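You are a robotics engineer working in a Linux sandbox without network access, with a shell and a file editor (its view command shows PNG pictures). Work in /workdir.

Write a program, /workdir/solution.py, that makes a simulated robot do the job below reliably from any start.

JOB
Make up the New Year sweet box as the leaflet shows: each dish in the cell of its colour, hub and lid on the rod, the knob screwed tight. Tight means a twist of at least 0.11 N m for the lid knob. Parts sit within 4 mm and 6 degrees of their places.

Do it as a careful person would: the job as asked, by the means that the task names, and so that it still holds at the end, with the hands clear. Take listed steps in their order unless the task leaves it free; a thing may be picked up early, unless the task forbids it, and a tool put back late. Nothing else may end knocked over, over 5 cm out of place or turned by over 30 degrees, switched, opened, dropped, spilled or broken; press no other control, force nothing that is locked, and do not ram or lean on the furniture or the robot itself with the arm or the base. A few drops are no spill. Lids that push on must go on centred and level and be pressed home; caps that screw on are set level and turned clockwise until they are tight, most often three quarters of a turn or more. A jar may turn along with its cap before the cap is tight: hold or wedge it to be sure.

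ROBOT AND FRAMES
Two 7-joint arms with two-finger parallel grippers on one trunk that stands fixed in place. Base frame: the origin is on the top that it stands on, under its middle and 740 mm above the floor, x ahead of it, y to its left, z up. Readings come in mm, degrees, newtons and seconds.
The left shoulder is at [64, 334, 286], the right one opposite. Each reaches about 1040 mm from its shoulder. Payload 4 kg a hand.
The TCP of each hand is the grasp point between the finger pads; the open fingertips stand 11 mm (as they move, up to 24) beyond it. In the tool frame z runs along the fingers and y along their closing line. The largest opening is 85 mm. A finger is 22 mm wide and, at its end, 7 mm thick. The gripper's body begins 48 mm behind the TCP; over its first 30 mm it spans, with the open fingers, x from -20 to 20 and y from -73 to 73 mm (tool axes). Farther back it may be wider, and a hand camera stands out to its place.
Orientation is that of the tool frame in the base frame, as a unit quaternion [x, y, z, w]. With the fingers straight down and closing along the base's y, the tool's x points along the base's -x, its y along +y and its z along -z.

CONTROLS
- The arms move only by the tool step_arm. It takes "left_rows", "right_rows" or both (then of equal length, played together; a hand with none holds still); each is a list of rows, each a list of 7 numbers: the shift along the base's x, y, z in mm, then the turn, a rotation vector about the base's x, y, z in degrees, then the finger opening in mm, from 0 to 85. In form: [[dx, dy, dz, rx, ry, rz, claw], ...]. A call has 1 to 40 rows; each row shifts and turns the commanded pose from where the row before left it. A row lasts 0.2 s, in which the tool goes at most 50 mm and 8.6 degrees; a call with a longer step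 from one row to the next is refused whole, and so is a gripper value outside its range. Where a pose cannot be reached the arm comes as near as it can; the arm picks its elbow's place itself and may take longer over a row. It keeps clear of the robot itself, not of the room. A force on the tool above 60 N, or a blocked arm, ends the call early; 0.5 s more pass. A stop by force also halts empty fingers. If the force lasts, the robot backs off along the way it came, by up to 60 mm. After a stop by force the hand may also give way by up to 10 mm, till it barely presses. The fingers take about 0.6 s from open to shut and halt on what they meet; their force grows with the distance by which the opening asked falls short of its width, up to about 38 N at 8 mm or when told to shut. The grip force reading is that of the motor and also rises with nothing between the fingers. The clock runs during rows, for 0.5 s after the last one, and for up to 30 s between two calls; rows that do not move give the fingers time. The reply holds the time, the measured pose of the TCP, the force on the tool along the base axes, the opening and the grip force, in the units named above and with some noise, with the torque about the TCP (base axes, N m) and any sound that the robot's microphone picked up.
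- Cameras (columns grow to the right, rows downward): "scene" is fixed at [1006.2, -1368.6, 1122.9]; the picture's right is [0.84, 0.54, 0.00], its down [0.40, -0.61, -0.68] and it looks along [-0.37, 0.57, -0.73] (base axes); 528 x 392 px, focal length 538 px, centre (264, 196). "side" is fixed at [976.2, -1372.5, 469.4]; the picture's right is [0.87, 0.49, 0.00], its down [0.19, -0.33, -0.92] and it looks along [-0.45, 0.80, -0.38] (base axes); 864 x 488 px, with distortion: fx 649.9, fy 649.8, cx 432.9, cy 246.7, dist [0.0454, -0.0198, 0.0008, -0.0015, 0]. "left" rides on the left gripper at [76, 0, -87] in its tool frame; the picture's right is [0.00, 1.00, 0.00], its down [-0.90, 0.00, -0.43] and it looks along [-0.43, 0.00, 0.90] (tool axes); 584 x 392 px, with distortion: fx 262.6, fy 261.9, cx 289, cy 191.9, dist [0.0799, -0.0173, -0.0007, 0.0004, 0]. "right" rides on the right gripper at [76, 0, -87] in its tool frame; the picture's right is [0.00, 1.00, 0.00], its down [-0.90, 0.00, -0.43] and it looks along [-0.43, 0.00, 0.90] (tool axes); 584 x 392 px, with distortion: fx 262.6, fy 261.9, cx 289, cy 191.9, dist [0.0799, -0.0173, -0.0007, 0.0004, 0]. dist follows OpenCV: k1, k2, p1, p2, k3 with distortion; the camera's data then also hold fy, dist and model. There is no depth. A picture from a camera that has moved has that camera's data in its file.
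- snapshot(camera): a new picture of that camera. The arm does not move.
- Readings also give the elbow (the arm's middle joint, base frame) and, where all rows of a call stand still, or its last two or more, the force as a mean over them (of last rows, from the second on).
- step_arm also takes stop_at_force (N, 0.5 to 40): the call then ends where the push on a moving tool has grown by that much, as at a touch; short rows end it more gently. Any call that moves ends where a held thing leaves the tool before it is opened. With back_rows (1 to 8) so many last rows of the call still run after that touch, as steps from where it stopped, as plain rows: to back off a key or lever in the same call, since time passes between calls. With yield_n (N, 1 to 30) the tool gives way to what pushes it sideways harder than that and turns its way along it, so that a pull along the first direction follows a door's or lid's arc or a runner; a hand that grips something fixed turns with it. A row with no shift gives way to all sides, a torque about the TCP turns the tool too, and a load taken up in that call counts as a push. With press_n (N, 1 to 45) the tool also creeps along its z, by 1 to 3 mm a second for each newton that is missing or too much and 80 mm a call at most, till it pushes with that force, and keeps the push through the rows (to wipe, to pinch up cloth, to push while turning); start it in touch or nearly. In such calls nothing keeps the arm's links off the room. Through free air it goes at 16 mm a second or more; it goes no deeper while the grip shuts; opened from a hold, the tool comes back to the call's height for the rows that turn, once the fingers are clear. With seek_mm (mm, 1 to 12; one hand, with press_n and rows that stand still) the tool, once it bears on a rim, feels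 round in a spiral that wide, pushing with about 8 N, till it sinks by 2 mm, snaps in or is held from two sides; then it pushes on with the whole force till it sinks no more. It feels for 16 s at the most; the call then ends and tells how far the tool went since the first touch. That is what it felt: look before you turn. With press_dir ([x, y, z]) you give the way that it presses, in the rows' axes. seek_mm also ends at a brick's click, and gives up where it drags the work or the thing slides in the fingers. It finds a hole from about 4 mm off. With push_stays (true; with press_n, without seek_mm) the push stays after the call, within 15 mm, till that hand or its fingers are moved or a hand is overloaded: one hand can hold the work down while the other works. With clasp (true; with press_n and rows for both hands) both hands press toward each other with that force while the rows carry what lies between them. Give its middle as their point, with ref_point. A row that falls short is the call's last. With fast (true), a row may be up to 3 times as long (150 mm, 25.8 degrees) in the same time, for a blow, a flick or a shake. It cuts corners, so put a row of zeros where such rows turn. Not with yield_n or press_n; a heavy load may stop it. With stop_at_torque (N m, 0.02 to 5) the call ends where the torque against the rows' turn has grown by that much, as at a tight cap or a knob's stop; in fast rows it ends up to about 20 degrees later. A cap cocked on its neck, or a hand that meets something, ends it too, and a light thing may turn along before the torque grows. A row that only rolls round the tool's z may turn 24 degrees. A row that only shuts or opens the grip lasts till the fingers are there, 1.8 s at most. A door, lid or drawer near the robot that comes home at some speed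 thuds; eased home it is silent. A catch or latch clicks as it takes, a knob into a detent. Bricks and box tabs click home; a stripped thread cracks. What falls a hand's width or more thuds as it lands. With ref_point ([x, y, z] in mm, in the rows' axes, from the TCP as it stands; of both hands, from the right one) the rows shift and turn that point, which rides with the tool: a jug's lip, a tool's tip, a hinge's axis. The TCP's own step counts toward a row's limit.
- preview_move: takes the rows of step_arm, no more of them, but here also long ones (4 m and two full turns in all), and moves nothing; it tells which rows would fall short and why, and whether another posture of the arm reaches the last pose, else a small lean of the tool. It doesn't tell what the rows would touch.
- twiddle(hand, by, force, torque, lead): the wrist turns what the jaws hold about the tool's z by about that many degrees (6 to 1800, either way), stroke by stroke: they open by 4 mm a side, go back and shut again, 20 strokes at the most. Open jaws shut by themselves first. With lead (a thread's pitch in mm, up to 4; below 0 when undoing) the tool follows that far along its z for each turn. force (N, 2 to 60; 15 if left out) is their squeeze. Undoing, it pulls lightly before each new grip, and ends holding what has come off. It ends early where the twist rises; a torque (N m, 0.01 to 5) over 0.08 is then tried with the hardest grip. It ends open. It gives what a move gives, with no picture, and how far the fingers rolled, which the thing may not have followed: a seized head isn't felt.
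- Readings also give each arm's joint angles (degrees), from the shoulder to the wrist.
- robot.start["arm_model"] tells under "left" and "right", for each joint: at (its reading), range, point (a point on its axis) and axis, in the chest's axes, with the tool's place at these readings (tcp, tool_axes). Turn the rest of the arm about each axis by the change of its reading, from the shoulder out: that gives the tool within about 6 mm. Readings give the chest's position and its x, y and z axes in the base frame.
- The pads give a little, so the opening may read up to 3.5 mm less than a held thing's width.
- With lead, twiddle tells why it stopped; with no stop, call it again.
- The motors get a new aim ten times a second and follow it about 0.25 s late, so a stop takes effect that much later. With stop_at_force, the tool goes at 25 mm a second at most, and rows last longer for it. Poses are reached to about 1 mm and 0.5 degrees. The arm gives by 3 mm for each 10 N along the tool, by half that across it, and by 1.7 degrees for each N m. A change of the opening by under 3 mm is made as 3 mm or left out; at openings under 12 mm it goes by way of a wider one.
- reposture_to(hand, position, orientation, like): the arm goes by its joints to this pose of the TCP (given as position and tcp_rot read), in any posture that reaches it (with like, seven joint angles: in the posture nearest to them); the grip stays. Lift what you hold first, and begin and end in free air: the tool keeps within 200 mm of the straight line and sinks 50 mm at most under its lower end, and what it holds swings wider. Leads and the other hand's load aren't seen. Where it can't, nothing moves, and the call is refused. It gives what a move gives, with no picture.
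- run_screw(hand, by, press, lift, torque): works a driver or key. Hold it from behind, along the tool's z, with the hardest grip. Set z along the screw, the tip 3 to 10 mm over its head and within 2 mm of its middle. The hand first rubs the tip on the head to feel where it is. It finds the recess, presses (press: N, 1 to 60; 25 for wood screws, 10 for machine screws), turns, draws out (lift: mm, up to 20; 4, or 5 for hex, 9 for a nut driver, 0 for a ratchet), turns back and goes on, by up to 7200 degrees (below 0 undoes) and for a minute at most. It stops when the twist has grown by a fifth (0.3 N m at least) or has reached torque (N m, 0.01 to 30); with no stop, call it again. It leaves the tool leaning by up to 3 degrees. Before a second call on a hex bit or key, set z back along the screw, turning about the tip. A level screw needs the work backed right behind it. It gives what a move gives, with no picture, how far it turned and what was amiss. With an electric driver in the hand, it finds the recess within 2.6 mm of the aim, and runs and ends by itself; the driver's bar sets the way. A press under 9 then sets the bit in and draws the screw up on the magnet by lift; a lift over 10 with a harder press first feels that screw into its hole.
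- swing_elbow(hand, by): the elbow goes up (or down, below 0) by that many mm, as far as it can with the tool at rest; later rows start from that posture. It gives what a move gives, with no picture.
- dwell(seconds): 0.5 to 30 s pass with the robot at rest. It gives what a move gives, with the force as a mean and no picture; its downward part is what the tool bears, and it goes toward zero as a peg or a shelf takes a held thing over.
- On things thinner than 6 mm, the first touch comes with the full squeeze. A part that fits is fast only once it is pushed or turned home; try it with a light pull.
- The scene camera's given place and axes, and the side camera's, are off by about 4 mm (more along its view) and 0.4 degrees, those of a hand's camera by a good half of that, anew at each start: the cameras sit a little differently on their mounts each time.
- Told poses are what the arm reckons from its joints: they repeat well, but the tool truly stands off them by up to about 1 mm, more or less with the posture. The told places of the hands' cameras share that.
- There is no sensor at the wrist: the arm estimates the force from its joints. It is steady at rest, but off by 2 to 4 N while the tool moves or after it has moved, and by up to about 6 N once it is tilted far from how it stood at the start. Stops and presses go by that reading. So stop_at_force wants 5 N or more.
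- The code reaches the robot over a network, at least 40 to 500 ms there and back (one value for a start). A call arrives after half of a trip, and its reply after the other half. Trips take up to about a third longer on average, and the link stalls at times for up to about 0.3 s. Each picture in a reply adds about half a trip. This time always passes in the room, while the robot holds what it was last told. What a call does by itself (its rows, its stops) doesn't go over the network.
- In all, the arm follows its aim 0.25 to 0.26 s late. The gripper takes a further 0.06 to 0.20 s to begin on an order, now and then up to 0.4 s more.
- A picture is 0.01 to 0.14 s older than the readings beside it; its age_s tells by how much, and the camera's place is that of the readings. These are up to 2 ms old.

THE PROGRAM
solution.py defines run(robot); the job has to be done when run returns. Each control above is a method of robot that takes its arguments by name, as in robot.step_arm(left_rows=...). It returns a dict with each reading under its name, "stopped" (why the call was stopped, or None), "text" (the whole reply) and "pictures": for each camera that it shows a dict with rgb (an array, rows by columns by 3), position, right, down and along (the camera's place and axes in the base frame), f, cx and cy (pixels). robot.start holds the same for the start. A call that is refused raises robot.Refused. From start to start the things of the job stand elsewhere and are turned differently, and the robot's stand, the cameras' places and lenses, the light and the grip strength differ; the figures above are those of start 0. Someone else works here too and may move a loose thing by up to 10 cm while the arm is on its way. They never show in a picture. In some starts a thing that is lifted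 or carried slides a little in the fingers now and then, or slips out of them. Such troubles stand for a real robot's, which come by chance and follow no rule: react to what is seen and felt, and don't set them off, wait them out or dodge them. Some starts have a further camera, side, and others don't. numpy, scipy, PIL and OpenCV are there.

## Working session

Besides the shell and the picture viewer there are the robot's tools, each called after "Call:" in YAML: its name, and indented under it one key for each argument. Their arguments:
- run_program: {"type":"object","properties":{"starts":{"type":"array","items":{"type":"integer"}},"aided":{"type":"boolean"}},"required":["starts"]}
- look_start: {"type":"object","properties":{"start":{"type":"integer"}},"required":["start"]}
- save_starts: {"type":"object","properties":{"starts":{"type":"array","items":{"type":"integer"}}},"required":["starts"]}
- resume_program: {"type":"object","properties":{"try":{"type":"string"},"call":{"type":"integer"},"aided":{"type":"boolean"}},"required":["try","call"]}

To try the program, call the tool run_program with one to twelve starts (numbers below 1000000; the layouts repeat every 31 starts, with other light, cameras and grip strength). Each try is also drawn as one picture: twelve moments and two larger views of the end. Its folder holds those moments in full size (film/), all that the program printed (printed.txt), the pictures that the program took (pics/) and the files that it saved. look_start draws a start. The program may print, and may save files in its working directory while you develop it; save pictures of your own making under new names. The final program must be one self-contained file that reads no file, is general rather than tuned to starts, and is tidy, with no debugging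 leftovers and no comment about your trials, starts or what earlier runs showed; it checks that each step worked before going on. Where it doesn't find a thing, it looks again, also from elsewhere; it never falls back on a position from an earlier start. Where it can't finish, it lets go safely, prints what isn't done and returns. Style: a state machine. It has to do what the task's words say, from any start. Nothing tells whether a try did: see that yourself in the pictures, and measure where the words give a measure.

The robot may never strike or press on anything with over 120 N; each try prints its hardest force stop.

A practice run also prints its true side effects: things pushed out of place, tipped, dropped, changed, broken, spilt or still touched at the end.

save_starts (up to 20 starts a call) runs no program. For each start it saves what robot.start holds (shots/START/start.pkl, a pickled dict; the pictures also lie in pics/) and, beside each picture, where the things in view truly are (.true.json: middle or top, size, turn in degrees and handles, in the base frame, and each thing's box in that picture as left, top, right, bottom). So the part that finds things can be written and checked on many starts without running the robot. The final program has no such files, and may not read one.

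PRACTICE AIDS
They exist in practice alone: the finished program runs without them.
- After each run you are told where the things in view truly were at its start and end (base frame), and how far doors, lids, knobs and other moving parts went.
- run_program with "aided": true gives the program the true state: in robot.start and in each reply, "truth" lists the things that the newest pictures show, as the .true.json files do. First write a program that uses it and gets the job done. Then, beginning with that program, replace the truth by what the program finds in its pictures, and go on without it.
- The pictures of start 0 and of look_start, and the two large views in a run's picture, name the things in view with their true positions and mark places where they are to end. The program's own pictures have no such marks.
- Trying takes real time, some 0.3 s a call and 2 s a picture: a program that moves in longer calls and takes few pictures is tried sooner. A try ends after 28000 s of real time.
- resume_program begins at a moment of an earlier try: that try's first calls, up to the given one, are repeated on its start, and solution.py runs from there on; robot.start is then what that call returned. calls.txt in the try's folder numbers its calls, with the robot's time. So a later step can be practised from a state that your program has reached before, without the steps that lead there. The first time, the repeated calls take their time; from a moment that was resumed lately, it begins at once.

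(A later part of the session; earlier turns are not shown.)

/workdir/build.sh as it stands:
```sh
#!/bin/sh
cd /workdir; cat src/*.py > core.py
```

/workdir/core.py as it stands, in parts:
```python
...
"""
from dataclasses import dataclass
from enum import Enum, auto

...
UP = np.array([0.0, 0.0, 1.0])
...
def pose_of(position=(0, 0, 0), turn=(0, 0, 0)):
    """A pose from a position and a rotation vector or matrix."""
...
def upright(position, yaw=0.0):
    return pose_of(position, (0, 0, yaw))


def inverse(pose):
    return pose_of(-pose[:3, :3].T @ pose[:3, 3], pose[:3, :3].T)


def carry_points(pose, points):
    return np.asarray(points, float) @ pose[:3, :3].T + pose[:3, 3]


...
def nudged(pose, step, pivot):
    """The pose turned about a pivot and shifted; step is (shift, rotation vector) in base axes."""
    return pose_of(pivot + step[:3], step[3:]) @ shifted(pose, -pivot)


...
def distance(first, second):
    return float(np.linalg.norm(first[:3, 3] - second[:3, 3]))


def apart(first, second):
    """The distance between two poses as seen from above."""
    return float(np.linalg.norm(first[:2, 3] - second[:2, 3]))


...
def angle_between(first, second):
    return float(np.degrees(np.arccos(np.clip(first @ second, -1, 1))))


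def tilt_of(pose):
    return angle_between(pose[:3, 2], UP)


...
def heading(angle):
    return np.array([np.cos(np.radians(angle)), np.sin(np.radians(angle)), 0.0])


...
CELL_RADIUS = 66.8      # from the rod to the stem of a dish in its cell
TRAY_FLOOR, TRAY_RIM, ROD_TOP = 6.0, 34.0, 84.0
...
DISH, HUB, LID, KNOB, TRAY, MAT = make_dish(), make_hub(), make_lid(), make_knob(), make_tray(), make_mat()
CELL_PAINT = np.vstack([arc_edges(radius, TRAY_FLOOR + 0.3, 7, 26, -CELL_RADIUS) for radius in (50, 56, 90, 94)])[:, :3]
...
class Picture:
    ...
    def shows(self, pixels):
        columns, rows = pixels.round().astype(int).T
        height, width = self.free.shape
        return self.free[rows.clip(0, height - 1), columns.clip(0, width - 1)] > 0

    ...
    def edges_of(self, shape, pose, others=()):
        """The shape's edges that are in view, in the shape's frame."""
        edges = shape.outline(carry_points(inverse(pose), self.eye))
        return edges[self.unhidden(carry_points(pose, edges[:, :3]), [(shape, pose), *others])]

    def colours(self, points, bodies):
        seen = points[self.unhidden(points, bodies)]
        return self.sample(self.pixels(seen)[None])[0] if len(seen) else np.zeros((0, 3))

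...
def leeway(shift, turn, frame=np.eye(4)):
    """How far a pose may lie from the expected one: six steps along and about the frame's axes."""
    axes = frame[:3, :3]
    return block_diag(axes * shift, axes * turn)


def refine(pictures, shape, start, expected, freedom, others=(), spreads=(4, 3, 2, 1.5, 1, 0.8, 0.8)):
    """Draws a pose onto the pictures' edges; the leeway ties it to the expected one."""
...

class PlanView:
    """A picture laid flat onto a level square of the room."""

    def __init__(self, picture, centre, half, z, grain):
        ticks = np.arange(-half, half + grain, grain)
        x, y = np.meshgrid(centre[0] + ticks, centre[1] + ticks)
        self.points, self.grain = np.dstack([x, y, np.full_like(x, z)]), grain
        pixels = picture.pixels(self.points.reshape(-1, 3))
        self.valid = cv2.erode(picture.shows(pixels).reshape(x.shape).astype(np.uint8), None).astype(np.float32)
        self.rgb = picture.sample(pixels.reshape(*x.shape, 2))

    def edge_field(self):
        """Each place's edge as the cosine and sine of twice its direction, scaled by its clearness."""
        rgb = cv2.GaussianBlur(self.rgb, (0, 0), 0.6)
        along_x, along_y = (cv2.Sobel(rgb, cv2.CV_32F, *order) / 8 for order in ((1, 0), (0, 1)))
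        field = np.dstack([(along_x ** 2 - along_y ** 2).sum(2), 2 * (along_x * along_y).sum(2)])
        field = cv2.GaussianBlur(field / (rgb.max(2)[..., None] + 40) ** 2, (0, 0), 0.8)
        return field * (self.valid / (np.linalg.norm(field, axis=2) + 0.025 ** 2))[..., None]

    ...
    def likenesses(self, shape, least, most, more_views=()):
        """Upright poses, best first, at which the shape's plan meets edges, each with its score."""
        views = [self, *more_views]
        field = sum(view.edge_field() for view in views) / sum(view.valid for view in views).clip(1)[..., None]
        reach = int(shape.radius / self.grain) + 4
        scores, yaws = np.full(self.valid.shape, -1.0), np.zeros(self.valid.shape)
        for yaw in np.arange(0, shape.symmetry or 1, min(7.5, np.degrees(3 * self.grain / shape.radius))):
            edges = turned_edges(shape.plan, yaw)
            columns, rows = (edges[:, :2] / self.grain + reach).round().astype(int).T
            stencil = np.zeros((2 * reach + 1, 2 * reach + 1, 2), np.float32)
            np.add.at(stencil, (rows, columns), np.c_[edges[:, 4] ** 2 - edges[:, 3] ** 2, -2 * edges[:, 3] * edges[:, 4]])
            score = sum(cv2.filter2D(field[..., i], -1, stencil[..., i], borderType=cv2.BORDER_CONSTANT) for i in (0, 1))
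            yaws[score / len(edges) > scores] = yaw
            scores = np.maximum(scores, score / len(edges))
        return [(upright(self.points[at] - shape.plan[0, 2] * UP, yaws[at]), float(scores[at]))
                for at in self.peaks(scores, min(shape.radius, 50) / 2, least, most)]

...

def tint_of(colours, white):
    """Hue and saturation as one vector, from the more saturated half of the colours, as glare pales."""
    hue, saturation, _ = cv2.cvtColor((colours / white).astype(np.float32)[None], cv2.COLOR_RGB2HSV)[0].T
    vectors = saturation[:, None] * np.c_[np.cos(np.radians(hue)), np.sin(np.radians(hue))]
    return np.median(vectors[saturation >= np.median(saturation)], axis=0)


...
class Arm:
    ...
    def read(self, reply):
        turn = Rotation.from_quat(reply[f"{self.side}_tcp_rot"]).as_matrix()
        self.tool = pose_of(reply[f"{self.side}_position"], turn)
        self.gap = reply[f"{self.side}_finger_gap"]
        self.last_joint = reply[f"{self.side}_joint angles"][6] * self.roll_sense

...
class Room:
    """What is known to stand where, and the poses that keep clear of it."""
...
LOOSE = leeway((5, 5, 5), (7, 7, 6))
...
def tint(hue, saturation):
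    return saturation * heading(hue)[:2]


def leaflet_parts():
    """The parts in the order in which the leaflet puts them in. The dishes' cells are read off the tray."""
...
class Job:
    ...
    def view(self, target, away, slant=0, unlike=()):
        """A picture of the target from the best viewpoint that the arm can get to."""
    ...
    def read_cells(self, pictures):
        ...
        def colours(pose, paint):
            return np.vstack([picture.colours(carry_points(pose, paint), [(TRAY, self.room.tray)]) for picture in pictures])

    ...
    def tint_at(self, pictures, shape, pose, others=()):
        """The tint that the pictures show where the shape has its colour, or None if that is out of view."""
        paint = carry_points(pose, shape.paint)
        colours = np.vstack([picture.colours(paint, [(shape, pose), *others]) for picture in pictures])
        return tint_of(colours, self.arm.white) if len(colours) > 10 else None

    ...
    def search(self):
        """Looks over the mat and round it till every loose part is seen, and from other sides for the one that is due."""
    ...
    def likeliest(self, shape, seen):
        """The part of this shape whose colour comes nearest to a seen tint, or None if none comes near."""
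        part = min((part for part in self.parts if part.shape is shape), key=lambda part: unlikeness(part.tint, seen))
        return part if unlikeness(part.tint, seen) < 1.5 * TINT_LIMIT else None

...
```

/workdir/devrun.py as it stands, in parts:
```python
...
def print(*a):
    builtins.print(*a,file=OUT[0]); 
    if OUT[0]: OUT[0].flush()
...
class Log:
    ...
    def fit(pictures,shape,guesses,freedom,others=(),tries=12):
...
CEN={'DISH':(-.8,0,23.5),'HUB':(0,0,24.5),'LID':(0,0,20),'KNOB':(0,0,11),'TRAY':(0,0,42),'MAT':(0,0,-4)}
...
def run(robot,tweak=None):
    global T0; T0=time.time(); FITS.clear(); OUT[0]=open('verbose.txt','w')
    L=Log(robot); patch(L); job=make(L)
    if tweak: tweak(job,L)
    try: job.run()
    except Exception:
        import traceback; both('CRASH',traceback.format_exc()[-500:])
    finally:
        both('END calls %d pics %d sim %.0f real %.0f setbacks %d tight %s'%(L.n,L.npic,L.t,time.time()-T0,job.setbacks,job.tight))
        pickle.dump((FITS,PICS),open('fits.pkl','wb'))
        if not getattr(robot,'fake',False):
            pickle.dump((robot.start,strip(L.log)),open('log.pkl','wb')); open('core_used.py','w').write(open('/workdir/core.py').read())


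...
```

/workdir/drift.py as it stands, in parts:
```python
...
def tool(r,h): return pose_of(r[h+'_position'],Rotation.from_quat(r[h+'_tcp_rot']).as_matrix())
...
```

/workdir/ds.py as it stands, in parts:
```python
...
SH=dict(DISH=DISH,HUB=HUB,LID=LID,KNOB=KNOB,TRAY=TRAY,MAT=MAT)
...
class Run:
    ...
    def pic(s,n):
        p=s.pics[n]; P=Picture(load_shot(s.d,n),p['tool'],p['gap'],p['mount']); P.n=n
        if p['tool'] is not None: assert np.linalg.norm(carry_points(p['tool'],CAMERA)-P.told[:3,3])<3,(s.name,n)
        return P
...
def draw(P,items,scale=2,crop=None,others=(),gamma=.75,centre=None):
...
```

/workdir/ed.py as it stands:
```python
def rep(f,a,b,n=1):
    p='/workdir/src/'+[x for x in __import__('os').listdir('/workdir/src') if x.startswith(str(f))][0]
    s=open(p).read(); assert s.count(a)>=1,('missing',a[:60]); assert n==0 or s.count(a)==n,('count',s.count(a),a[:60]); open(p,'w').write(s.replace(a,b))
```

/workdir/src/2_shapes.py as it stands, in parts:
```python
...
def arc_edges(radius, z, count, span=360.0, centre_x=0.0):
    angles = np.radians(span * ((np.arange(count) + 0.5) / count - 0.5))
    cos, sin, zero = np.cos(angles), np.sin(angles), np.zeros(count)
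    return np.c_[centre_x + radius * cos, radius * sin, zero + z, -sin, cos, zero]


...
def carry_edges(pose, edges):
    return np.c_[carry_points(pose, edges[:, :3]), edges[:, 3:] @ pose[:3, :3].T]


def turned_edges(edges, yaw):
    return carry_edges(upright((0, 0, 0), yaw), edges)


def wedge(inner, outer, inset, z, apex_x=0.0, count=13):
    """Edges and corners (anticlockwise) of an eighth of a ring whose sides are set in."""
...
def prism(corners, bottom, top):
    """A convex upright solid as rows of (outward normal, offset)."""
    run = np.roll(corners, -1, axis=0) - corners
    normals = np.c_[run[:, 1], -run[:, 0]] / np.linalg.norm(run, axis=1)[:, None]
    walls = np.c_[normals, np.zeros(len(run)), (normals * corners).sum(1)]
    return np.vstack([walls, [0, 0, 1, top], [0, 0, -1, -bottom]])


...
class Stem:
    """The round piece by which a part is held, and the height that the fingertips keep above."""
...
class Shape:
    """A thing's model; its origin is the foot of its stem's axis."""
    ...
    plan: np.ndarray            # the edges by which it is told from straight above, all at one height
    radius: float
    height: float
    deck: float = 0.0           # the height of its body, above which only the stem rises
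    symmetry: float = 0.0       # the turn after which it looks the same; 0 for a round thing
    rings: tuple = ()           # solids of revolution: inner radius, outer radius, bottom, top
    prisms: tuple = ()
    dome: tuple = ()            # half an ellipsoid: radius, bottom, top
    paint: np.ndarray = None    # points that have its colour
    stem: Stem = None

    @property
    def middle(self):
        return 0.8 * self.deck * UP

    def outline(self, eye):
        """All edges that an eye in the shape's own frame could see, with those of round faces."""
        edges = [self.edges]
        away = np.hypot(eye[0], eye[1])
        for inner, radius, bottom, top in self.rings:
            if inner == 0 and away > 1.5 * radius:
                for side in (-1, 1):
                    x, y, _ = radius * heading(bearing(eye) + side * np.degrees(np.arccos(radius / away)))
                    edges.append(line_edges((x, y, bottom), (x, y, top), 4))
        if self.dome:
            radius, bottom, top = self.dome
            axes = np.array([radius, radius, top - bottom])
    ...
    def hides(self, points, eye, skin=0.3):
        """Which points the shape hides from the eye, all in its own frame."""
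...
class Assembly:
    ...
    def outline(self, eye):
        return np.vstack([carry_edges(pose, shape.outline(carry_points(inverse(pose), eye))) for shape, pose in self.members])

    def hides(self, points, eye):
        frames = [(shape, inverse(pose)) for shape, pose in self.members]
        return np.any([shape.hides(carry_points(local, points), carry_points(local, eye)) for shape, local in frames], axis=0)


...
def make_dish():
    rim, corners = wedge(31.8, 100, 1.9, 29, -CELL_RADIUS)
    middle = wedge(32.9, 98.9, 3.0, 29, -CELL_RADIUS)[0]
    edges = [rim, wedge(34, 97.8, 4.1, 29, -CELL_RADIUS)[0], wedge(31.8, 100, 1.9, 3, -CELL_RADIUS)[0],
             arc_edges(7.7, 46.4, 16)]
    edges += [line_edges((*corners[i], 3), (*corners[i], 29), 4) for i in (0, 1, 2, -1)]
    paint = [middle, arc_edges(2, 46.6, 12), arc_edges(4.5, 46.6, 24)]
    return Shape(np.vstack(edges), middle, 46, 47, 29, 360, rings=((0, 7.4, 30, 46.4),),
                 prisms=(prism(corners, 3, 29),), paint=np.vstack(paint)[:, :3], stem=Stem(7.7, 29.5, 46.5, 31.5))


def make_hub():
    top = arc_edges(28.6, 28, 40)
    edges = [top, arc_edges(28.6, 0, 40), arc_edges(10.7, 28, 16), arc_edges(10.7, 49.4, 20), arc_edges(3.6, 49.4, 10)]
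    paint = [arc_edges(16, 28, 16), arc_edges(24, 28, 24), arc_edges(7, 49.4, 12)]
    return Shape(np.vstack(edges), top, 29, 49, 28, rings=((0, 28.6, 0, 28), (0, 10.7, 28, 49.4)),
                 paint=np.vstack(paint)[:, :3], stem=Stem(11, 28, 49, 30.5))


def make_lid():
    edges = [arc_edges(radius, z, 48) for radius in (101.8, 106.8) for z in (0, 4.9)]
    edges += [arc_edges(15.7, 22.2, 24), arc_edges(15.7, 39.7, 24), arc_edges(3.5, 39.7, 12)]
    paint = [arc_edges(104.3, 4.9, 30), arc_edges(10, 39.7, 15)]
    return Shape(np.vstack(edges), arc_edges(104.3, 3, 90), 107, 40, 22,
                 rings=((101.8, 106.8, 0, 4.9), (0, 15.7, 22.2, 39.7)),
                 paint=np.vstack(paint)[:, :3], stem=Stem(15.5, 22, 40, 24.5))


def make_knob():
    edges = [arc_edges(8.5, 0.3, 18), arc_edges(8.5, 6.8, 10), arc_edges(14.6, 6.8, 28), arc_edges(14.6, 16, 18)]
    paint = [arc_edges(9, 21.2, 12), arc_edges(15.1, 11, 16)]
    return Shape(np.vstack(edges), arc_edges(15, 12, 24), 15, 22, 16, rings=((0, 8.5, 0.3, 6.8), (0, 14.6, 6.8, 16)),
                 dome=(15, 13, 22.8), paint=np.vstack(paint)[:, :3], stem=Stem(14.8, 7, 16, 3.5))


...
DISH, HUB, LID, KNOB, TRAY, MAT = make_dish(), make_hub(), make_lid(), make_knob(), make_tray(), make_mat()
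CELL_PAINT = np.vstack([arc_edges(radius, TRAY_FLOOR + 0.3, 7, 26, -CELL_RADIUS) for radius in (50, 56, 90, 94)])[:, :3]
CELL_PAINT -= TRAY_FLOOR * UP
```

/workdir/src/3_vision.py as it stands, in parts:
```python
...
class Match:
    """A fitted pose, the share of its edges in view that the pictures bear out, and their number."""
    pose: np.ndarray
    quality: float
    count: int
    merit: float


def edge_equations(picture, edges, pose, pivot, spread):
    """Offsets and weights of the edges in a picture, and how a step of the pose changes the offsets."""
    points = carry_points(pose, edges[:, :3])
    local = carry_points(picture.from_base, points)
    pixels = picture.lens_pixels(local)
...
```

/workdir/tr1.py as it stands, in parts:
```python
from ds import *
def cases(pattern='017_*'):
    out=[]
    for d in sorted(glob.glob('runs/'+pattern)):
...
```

View /workdir/v/tr1.png

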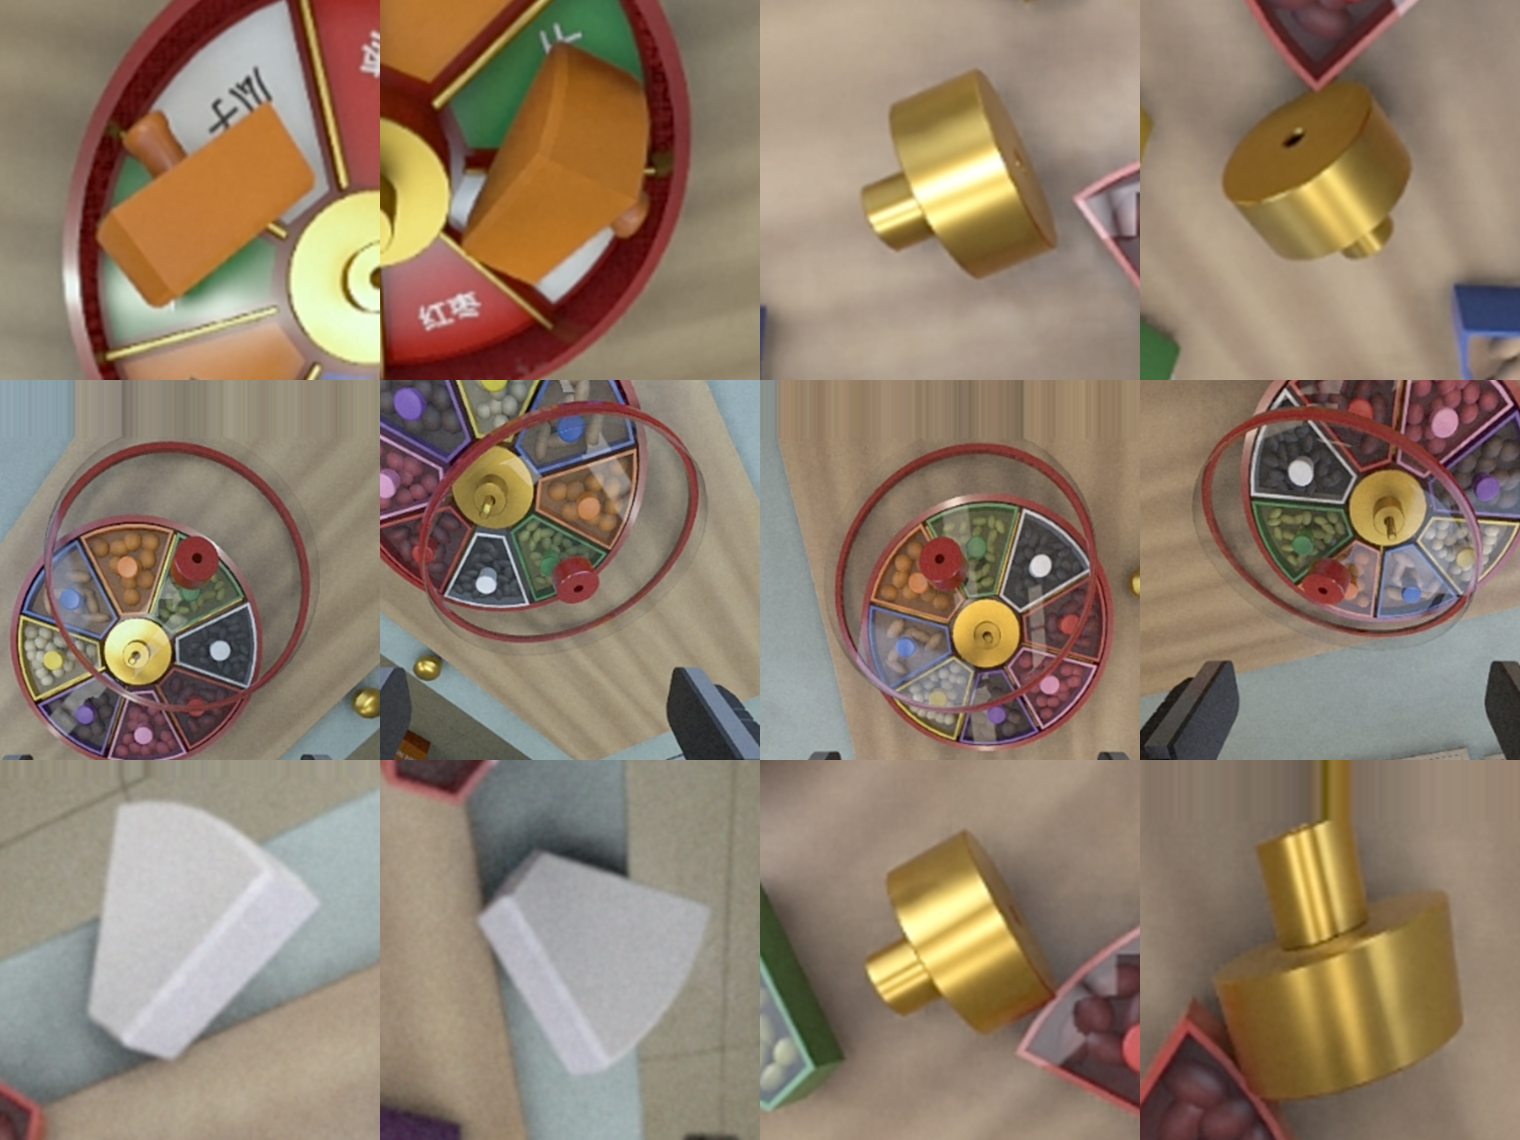

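```bash
cd /workdir; sed -i "s/if not getattr(robot,'fake',False):/if getattr(robot,'fake',False) is not True:/" devrun.py; python3 - <<'E'
from ed import rep
# shapes
rep(2,'''    paint: np.ndarray = None    # points that have its colour
''','''    paint: np.ndarray = None    # points that show its colour while it stands upright
    flank: np.ndarray = None    # those that do when it has tipped over
''')
rep(2,'''    @property
    def middle(self):
        return 0.8 * self.deck * UP
''','''    @property
    def middle(self):
        return 0.8 * self.deck * UP

    def coloured(self, pose):
        """The points, in the base frame, by which its colour is told at this pose."""
        return carry_points(pose, (self.paint if tilt_of(pose) < 55 else self.flank)[:, :3])
''')
rep(2,'''    return Shape(np.vstack(edges), middle, 46, 47, 29, 360, rings=((0, 7.4, 30, 46.4),),
                 prisms=(prism(corners, 3, 29),), paint=np.vstack(paint)[:, :3], stem=Stem(7.7, 29.5, 46.5, 31.5))''',
'''    flank = [wedge(31.8, 100, 1.9, 16, -CELL_RADIUS)[0], arc_edges(12, 0, 24)]
    return Shape(np.vstack(edges), middle, 46, 47, 29, 360, rings=((0, 7.4, 30, 46.4),), prisms=(prism(corners, 3, 29),),
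                 paint=np.vstack(paint), flank=np.vstack(flank), stem=Stem(7.7, 29.5, 46.5, 31.5))''')
rep(2,'''                 paint=np.vstack(paint)[:, :3], stem=Stem(11, 28, 49, 30.5))''','''                 paint=np.vstack(paint), flank=np.vstack(flank), stem=Stem(11, 28, 49, 30.5))''')
rep(2,'''arc_edges(7, 49.4, 12)]
''','''arc_edges(7, 49.4, 12)]
    flank = [arc_edges(28.6, 14, 36), arc_edges(16, 0, 24)]
''')
rep(2,'''arc_edges(10.7, 28, 16), arc_edges(10.7, 49.4, 20), arc_edges(3.6, 49.4, 10)]''','''arc_edges(10.7, 28, 16), arc_edges(10.7, 49.4, 20)]
    edges += [arc_edges(3.6, z, 10) for z in (0, 49.4)]''')
rep(2,'''    paint = [arc_edges(104.3, 4.9, 30), arc_edges(10, 39.7, 15)]
''','''    paint = np.vstack([arc_edges(104.3, 4.9, 30), arc_edges(10, 39.7, 15)])
''')
rep(2,'paint=np.vstack(paint)[:, :3], stem=Stem(15.5','paint=paint, flank=paint, stem=Stem(15.5')
rep(2,'''    paint = [arc_edges(9, 21.2, 12), arc_edges(15.1, 11, 16)]
''','''    paint = [arc_edges(9, 21.2, 12), arc_edges(15.1, 11, 16)]
    flank = [arc_edges(15.1, 11, 24), arc_edges(11.5, 6.8, 16)]
''')
rep(2,'paint=np.vstack(paint)[:, :3], stem=Stem(14.8','paint=np.vstack(paint), flank=np.vstack(flank), stem=Stem(14.8')
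rep(6,'''        paint = carry_points(pose, shape.paint)
        colours = np.vstack([picture.colours(paint, [''','''        colours = np.vstack([picture.colours(shape.coloured(pose), [''')
rep(6,'''            return np.vstack([picture.colours(carry_points(pose, paint), [(TRAY, self.room.tray)]) for picture in pictures])''','''            points = carry_points(pose, paint[:, :3])
            return np.vstack([picture.colours(points, [(TRAY, self.room.tray)]) for picture in pictures])''')
rep(2,'''CELL_PAINT = np.vstack([arc_edges(radius, TRAY_FLOOR + 0.3, 7, 26, -CELL_RADIUS) for radius in (50, 56, 90, 94)])[:, :3]
CELL_PAINT -= TRAY_FLOOR * UP
''','''CELL_PAINT = np.vstack([arc_edges(radius, 0.3, 7, 26, -CELL_RADIUS) for radius in (50, 56, 90, 94)])
''')
# vision
rep(3,'''    def colours(self, points, bodies):''','''    def without(self, bodies):
        """A copy in which the edges of these bodies are masked, so that nothing else is matched to them."""
        rest = copy(self)
        rest.free = self.free.copy()
        for shape, pose in bodies:
            edges = carry_edges(pose, self.edges_of(shape, pose, bodies))
            ends = np.stack([self.pixels(edges[:, :3] + way * edges[:, 3:]) for way in (-4.5, 4.5)], axis=1)
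            cv2.polylines(rest.free, list((16 * ends).round().astype(np.int32)), False, 0, 2, shift=4)
        return rest

    def colours(self, points, bodies):''')
rep(1,'from dataclasses import dataclass\n','from copy import copy\nfrom dataclasses import dataclass\n')
rep(3,'''        self.points, self.grain = np.dstack([x, y, np.full_like(x, z)]), grain
        pixels = picture.pixels(self.points.reshape(-1, 3))
        self.valid = cv2.erode(picture.shows(pixels).reshape(x.shape).astype(np.uint8), None).astype(np.float32)
''','''        self.points, self.grain = np.dstack([x, y, np.full_like(x, z)]), grain
        pixels = picture.pixels(self.points.reshape(-1, 3))
        self.valid = cv2.erode(picture.shows(pixels).reshape(x.shape).astype(np.uint8), None).astype(np.float32)
''')
rep(3,'''            edges = turned_edges(shape.plan, yaw)
            columns, rows = (edges[:, :2] / self.grain + reach).round().astype(int).T
            stencil = np.zeros((2 * reach + 1, 2 * reach + 1, 2), np.float32)
            np.add.at(stencil, (rows, columns), np.c_[edges[:, 4] ** 2 - edges[:, 3] ** 2, -2 * edges[:, 3] * edges[:, 4]])
            score = sum(cv2.filter2D(field[..., i], -1, stencil[..., i], borderType=cv2.BORDER_CONSTANT) for i in (0, 1))
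            yaws[score / len(edges) > scores] = yaw
            scores = np.maximum(scores, score / len(edges))
''','''            score = agreement(field, turned_edges(shape.plan, yaw), self.grain)
            yaws[score > scores] = yaw
            scores = np.maximum(scores, score)
''')
rep(3,'''        reach = int(shape.radius / self.grain) + 4
''','')
rep(3,'''class PlanView:''','''def agreement(field, edges, grain):
    """For each place of an edge field, how well it agrees with these flat edges laid round that place."""
    reach = int(abs(edges[:, :2]).max() / grain) + 1
    columns, rows = (edges[:, :2] / grain + reach).round().astype(int).T
    stencil = np.zeros((2 * reach + 1, 2 * reach + 1, 2), np.float32)
    np.add.at(stencil, (rows, columns), np.c_[edges[:, 4] ** 2 - edges[:, 3] ** 2, -2 * edges[:, 3] * edges[:, 4]])
    return sum(cv2.filter2D(field[..., i], -1, stencil[..., i], borderType=cv2.BORDER_CONSTANT) for i in (0, 1)) / len(edges)


class PlanView:''')
rep(3,'''def tint_of(''','''def attitudes(shape):
    """Turns that cover all the ways in which a thing may lie after a fall; a wide, flat one does not tip far."""
    step = min(15.0, 600 / shape.radius)
    for tilt in np.arange(0, 181 if shape.radius < 2 * shape.height else 36, step):
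        for way in np.linspace(0, 360, max(1, round(360 * np.sin(np.radians(tilt)) / step)), endpoint=False):
            for spin in np.arange(0, shape.symmetry or 1, step):
                yield pose_of(turn=tilt * heading(way)) @ upright((0, 0, 0), spin)


def poses_anyhow(picture, shape, centre, half, heights, most):
    """Poses, best first, at which a thing that lies anyhow round a point, its middle at one of the heights, meets edges."""
    views = [PlanView(picture, centre, half + shape.radius, z, 3) for z in heights]
    field = np.vstack([view.edge_field() for view in views])
    places = np.vstack([view.points for view in views])
    sight, options = centre - picture.eye, []
    for attitude in attitudes(shape):
        pose = pose_of(centre) @ attitude @ pose_of(-shape.middle)
        eye = carry_points(inverse(pose), picture.eye)
        edges = shape.outline(eye)
        edges = carry_edges(pose, edges[~shape.hides(edges[:, :3], eye)])
        rays = edges[:, :3] - picture.eye
        runs = edges[:, 3:] - rays * edges[:, 5:] / rays[:, 2:]
        flat = np.c_[rays * sight[2] / rays[:, 2:] - sight, runs / np.linalg.norm(runs, axis=1).clip(0.7)[:, None]]
        scores = agreement(field, flat, 3)
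        options.append((scores.max(), pose, places.reshape(-1, 3)[scores.argmax()]))
    poses = []
    for _, pose, place in sorted(options, key=lambda option: -option[0]):
        swing = Rotation.align_vectors(place - picture.eye, sight)[0].as_rotvec(degrees=True)
        pose = nudged(pose, np.r_[place - centre, swing], centre)
        if not any(distance(pose, other) < 12 and angle_between(pose[:3, 2], other[:3, 2]) < 18 for other in poses):
            poses.append(pose)
        if len(poses) == most:
            break
    return poses


def tint_of(''')
E
./build.sh; cat > tr2.py <<'E'
from tr1 import *
import time,re
from multiprocessing import Pool
class J(Job):
    def __init__(s): pass
def job_for(R,f):
    txt=open(R.d+'/verbose.txt').read(); j=J(); j.room=Room(()); j.parts=j.room.parts=leaflet_parts()
    j.arm=type('A',(),{})(); j.arm.white=np.array([float(x) for x in re.search(r'white \[([^\]]*)\]',txt).group(1).split()])
    cells={a:tint(h,s) for a,y,h,s in eval(re.search(r'cells (\[.*\])',txt).group(1))}
    for p in j.parts:
        if p.shape is DISH: p.tint=cells[p.name[:4]]
    j.part=[p for p in j.parts if p.name==f['part']][0]; j.room.tray=f['tray']
    return j
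def work(i):
    R,f,t=C[i]; j=job_for(R,f); shape=j.part.shape; t0=time.time()
    P=[R.pic(n) for n in f['pics']]; bodies=[(SH[a],b) for a,b in f['bodies']]
    # point looked at
    A=np.zeros((3,3)); b=np.zeros(3)
    for p in P:
        d=p.tool[:3,:3]@np.array([-np.sin(np.radians(12)),0,np.cos(np.radians(12))]); M=np.eye(3)-np.outer(d,d); A+=M; b+=M@p.eye
    inj=[x for x in R.fits if x['who']=='trace' and x['pics']==f['pics']][0]
    centre=np.array([*(np.array(t['centre'][:2])+np.random.default_rng(i).normal(size=2)*30),40.])
    boxed=[(a,b) for a,b in bodies if apart(b,f['tray'])<90]
    Q=[p.without(boxed) for p in P]
    G=[g for p in P for g in poses_anyhow(p,shape,centre,100,(20,42,64,86),60)]; t1=time.time()
    rank=[k%60 for k,g in enumerate(G) if np.linalg.norm(carry_points(g,CEN[f['shape']])[:2]-t['centre'][:2])<14 and abs(tilt_of(g)-t['tilt'])<25]
    G2=[g for g in G if (s:=j.tint_at(P,shape,g)) is not None and j.likeliest(shape,s) is j.part]
    ms=sorted([refine(Q,shape,g,g,leeway((6,6,12),(10,10,10)),spreads=(6,5,4,3,2,1.5,1,.8)) for g in G2],key=lambda m:-m.merit)
    ms=sorted([fit(Q,shape,[m.pose],LOOSE,[(a,b) for a,b in boxed if apart(b,m.pose)<a.radius+70],tries=16) for m in ms[:12]],key=lambda m:-m.merit)
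    def e(m): return np.linalg.norm(carry_points(m.pose,CEN[f['shape']])-t['centre'])+abs(tilt_of(m.pose)-t['tilt'])/2
    good=[m for m in ms if e(m)<7]; bad=[m for m in ms if e(m)>=7]
    return '%s %s %s tilt %d rank %s n %d good %.2f/%d (%.1f) bad %.2f/%d (%.0f)  %.0fs+%.0fs'%(R.name[4:],f['part'][:6],f['pics'],t['tilt'],sorted(rank)[:2],len(G2),*((good[0].merit,good[0].count,e(good[0])) if good else (0,0,0)),*((bad[0].merit,bad[0].count,e(bad[0])) if bad else (0,0,0)),t1-t0,time.time()-t1)
C=[]; last=None
for c in cases(sys.argv[1] if len(sys.argv)>1 else '017_*'):
    k=(c[0].name,c[1]['part'],tuple(c[2]['centre']))
    if k!=last: C.append(c)
    last=k
if __name__=='__main__':
    for r in Pool(2).imap(work,range(len(C))): print(r,flush=True)
E
OMP_NUM_THREADS=1 python3 tr2.py
```

```text
start1 hub [53, 56] tilt 0 rank [1, 15] n 79 good 0.73/175 (2.3) bad 0.69/121 (112)  1s+3s
start1 kumqua [73, 76] tilt 84 rank [] n 31 good 0.00/0 (0.0) bad 0.40/57 (107)  59s+3s
start2 hub [49, 52] tilt 90 rank [8, 10] n 105 good 0.73/185 (0.7) bad 0.46/220 (21)  1s+3s
start3 hub [51, 54] tilt 0 rank [0, 2] n 109 good 0.69/204 (2.0) bad 0.64/133 (112)  2s+4s
start3 green  [112, 115] tilt 0 rank [5, 43] n 4 good 0.78/259 (1.6) bad 0.60/148 (102)  59s+1s
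start3 melon  [153, 156] tilt 0 rank [9, 16] n 30 good 0.84/109 (1.3) bad 0.63/41 (102)  59s+3s
start3 red da [173, 176] tilt 13 rank [3, 4] n 65 good 0.00/0 (0.0) bad 0.76/105 (93)  59s+3s
start3 dried  [248, 251] tilt 10 rank [19, 19] n 21 good 0.79/135 (1.2) bad 0.69/65 (101)  59s+3s
start3 lotus  [285, 288] tilt 8 rank [5, 11] n 100 good 0.87/252 (0.9) bad 0.78/126 (96)  59s+3s
start3 lid [351, 354] tilt 20 rank [1, 2] n 66 good 0.78/318 (0.9) bad 0.38/301 (13)  2s+5s
start3 lid [364, 367] tilt 19 rank [0, 1] n 45 good 0.76/263 (1.6) bad 0.47/176 (54)  2s+5s
start3 lid [377, 380] tilt 18 rank [2, 4] n 54 good 0.78/282 (0.9) bad 0.35/198 (37)  2s+5s
start3 lid [395, 398] tilt 19 rank [0, 4] n 44 good 0.80/324 (1.1) bad 0.43/308 (10)  2s+5s
start3 lid [410, 413] tilt 18 rank [0, 1] n 62 good 0.77/243 (1.0) bad 0.40/169 (40)  2s+5s
start3 lid [426, 429] tilt 18 rank [1, 3] n 54 good 0.78/270 (0.7) bad 0.36/198 (26)  2s+5s
start4 green  [97, 100] tilt 33 rank [31, 41] n 26 good 0.49/278 (6.3) bad 0.59/157 (72)  55s+2s
start4 melon  [137, 140] tilt 26 rank [3, 4] n 55 good 0.80/179 (0.9) bad 0.59/85 (98)  55s+3s
start4 lotus  [239, 242] tilt 0 rank [15, 30] n 43 good 0.88/235 (1.4) bad 0.73/121 (104)  54s+3s
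start4 peanut [275, 278] tilt 0 rank [1, 2] n 44 good 0.81/242 (0.9) bad 0.76/110 (103)  54s+3s
start4 peanut [290, 293] tilt 0 rank [3, 4] n 54 good 0.80/270 (1.7) bad 0.68/141 (105)  54s+3s
start4 lid [336, 339] tilt 22 rank [3, 13] n 43 good 0.78/311 (1.6) bad 0.39/300 (11)  2s+5s
start4 lid [353, 356] tilt 19 rank [0, 2] n 48 good 0.75/270 (1.3) bad 0.41/174 (46)  2s+4s
start4 lid [427, 430] tilt 19 rank [0, 2] n 36 good 0.74/262 (1.5) bad 0.48/257 (11)  2s+4s
start5 green  [96, 99] tilt 18 rank [8, 16] n 13 good 0.61/190 (1.7) bad 0.66/82 (88)  54s+2s
start5 melon  [136, 139] tilt 134 rank [0, 1] n 73 good 0.68/141 (2.2) bad 0.42/123 (19)  53s+2s
start7 hub [53, 56] tilt 90 rank [41] n 110 good 0.60/191 (1.2) bad 0.61/98 (109)  1s+3s
```

```bash
cd /workdir; python3 - <<'E'
from ed import rep
p='/workdir/src/3_vision.py'; s=open(p).read()
i=s.index('def tint_of(')
s=s[:i].rstrip()+'\n'
col='''def tints_of(rgb, white):
    """For each pixel, hue and saturation as one vector."""
    hue, saturation, _ = cv2.split(cv2.cvtColor((rgb / white).astype(np.float32), cv2.COLOR_RGB2HSV))
    return saturation[..., None] * np.dstack([np.cos(np.radians(hue)), np.sin(np.radians(hue))])


def tint_of(colours, white):
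    """The tint of the more saturated half of the colours, as glare pales."""
    tints = tints_of(colours[None], white)[0]
    saturations = np.linalg.norm(tints, axis=1)
    return np.median(tints[saturations >= np.median(saturations)], axis=0)


def unlikeness(tint, seen):
    """How far seen tints lie from a thing's own. Being paler counts for less, as glare does that."""
    saturation = np.linalg.norm(tint)
    way = tint / max(saturation, 1e-9)
    paling = np.clip(saturation - seen @ way, 0, saturation)
    return np.linalg.norm(seen + 0.6 * np.multiply.outer(paling, way) - tint, axis=-1)


'''
s=s.replace('def agreement(',col+'def agreement(')
open(p,'w').write(s)
rep(3,'step = min(15.0, 600 / shape.radius)','step = min(18.0, 750 / shape.radius)')
rep(3,'''def poses_anyhow(picture, shape, centre, half, heights, most):
    """Poses, best first, at which a thing that lies anyhow round a point, its middle at one of the heights, meets edges."""
    views = [PlanView(picture, centre, half + shape.radius, z, 3) for z in heights]
    field = np.vstack([view.edge_field() for view in views])
''','''def poses_anyhow(picture, shape, tint, white, centre, most):
    """Poses, best first, at which a thing that lies anyhow round a point meets edges of its own colour."""
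    views = [PlanView(picture, centre, 100 + shape.radius, z, 3) for z in (20, 42, 64, 86)]
    likeness = np.exp(-(unlikeness(tint, tints_of(np.vstack([view.rgb for view in views]), white)) / 0.22) ** 2)
    field = np.vstack([view.edge_field() for view in views]) * (0.2 + 0.8 * cv2.dilate(likeness, None))[..., None]
''')
rep(3,'scores = agreement(field, flat, 3)','scores = agreement(field.astype(np.float32), flat, 3)')
rep(3,'''    count: int
    merit: float
''','''    count: int
    merit: float

    @property
    def evidence(self):
        """How many more of its edges are borne out than would be by chance."""
        return (self.merit - 0.3) * self.count
''')
s=open('tr2.py').read()
s=s.replace("poses_anyhow(p,shape,centre,100,(20,42,64,86),60)","poses_anyhow(p,shape,j.part.tint,j.arm.white,centre,60)").replace("key=lambda m:-m.merit","key=lambda m:-m.evidence")
s=s.replace("good %.2f/%d (%.1f) bad %.2f/%d (%.0f)","good %.2f/%d (%.1f) bad %.2f/%d (%.0f)").replace("good[0].count","good[0].evidence").replace("bad[0].count","bad[0].evidence")
s=s.replace("    if k!=last: C.append(c)","    if k!=last and not (c[1]['part']=='lid' and C[-1][1]['part']=='lid'): C.append(c)")
open('tr2.py','w').write(s)
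E
./build.sh; OMP_NUM_THREADS=1 python3 tr2.py
```

```text
start1 hub [53, 56] tilt 0 rank [3, 12] n 117 good 0.73/75 (2.2) bad 0.69/46 (112)  1s+3s
start1 kumqua [73, 76] tilt 84 rank [4, 29] n 74 good 0.00/0 (0.0) bad 0.46/35 (27)  27s+3s
start2 hub [49, 52] tilt 90 rank [2, 3] n 116 good 0.73/79 (0.7) bad 0.46/34 (21)  1s+3s
start3 hub [51, 54] tilt 0 rank [0, 6] n 120 good 0.69/80 (2.0) bad 0.64/48 (111)  1s+3s
start3 green  [112, 115] tilt 0 rank [2, 4] n 39 good 0.78/124 (1.5) bad 0.58/77 (7)  27s+3s
start3 melon  [153, 156] tilt 0 rank [3, 4] n 89 good 0.84/58 (1.3) bad 0.72/51 (185)  27s+3s
start3 red da [173, 176] tilt 13 rank [6, 7] n 114 good 0.84/115 (0.8) bad 0.53/50 (7)  27s+4s
start3 dried  [248, 251] tilt 10 rank [2, 6] n 94 good 0.79/66 (1.2) bad 0.56/34 (11)  28s+3s
start3 lotus  [285, 288] tilt 8 rank [0, 1] n 105 good 0.87/142 (0.9) bad 0.83/61 (97)  28s+3s
start3 lid [351, 354] tilt 20 rank [0, 2] n 61 good 0.79/157 (0.9) bad 0.39/25 (13)  1s+5s
start4 green  [97, 100] tilt 33 rank [0, 2] n 97 good 0.73/118 (0.4) bad 0.59/45 (72)  27s+3s
start4 melon  [137, 140] tilt 26 rank [2, 3] n 105 good 0.80/90 (0.9) bad 0.46/31 (14)  28s+4s
start4 lotus  [239, 242] tilt 0 rank [0, 1] n 112 good 0.88/135 (1.4) bad 0.57/73 (7)  29s+4s
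start4 peanut [275, 278] tilt 0 rank [0, 1] n 56 good 0.81/122 (0.8) bad 0.76/64 (100)  30s+3s
start4 peanut [290, 293] tilt 0 rank [0, 1] n 62 good 0.80/135 (1.6) bad 0.67/53 (105)  30s+3s
start4 lid [336, 339] tilt 22 rank [0, 11] n 41 good 0.77/145 (1.7) bad 0.45/42 (16)  2s+5s
start5 green  [96, 99] tilt 18 rank [1, 6] n 63 good 0.61/58 (1.6) bad 0.62/28 (88)  31s+3s
start5 melon  [136, 139] tilt 134 rank [1, 1] n 116 good 0.68/52 (2.2) bad 0.43/34 (59)  31s+3s
start7 hub [53, 56] tilt 90 rank [12, 21] n 115 good 0.60/57 (1.2) bad 0.38/15 (17)  1s+3s
```

```bash
cd /workdir; cat > tr3.py <<'E'
from tr2 import *
R,f,t=C[1]; j=job_for(R,f); shape=j.part.shape
P=[R.pic(n) for n in f['pics']]; bodies=[(SH[a],b) for a,b in f['bodies']]
centre=np.array([*(np.array(t['centre'][:2])+np.random.default_rng(1).normal(size=2)*30),40.])
boxed=[(a,b) for a,b in bodies if apart(b,f['tray'])<90]
Q=[p.without(boxed) for p in P]
G=[g for p in P for g in poses_anyhow(p,shape,j.part.tint,j.arm.white,centre,60)]
pickle.dump(G,open('/tmp/G.pkl','wb'))
near=[g for k,g in enumerate(G) if np.linalg.norm(carry_points(g,CEN['DISH'])[:2]-t['centre'][:2])<20]
ms=sorted([fit(Q,shape,[g],leeway((6,6,12),(12,12,12)),boxed,tries=20) for g in near],key=lambda m:-m.evidence)
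for m in ms[:6]: print(pp(m.pose),(carry_points(m.pose,CEN['DISH'])-t['centre']).round(),round(m.merit,2),round(m.evidence))
cv2.imwrite('v/a.png',np.hstack([draw(q,[(shape,m.pose)],scale=3,crop=400,centre=t['centre'],others=boxed) for m in ms[:2] for q in Q]))
E
OMP_NUM_THREADS=2 python3 tr3.py
```

```text
(598.9 -671.9 35.3) yaw -10.7 tilt 94.8 [ -9.  18. -14.] 0.45 33
(610.7 -651.0 19.1) yaw -176.7 tilt 77.8 [  1.  -8. -23.] 0.44 25
(619.2 -670.5 42.0) yaw 156.3 tilt 104.3 [ 11.  18. -12.] 0.44 25
(590.9 -654.3 11.0) yaw 18.6 tilt 78.1 [-18. -11. -33.] 0.45 24
(607.3 -666.3 38.1) yaw -157.8 tilt 172.9 [  2.  -2. -33.] 0.39 12
(596.3 -666.0 40.0) yaw -22.2 tilt 172.5 [-10.  -2. -31.] 0.4 11
```

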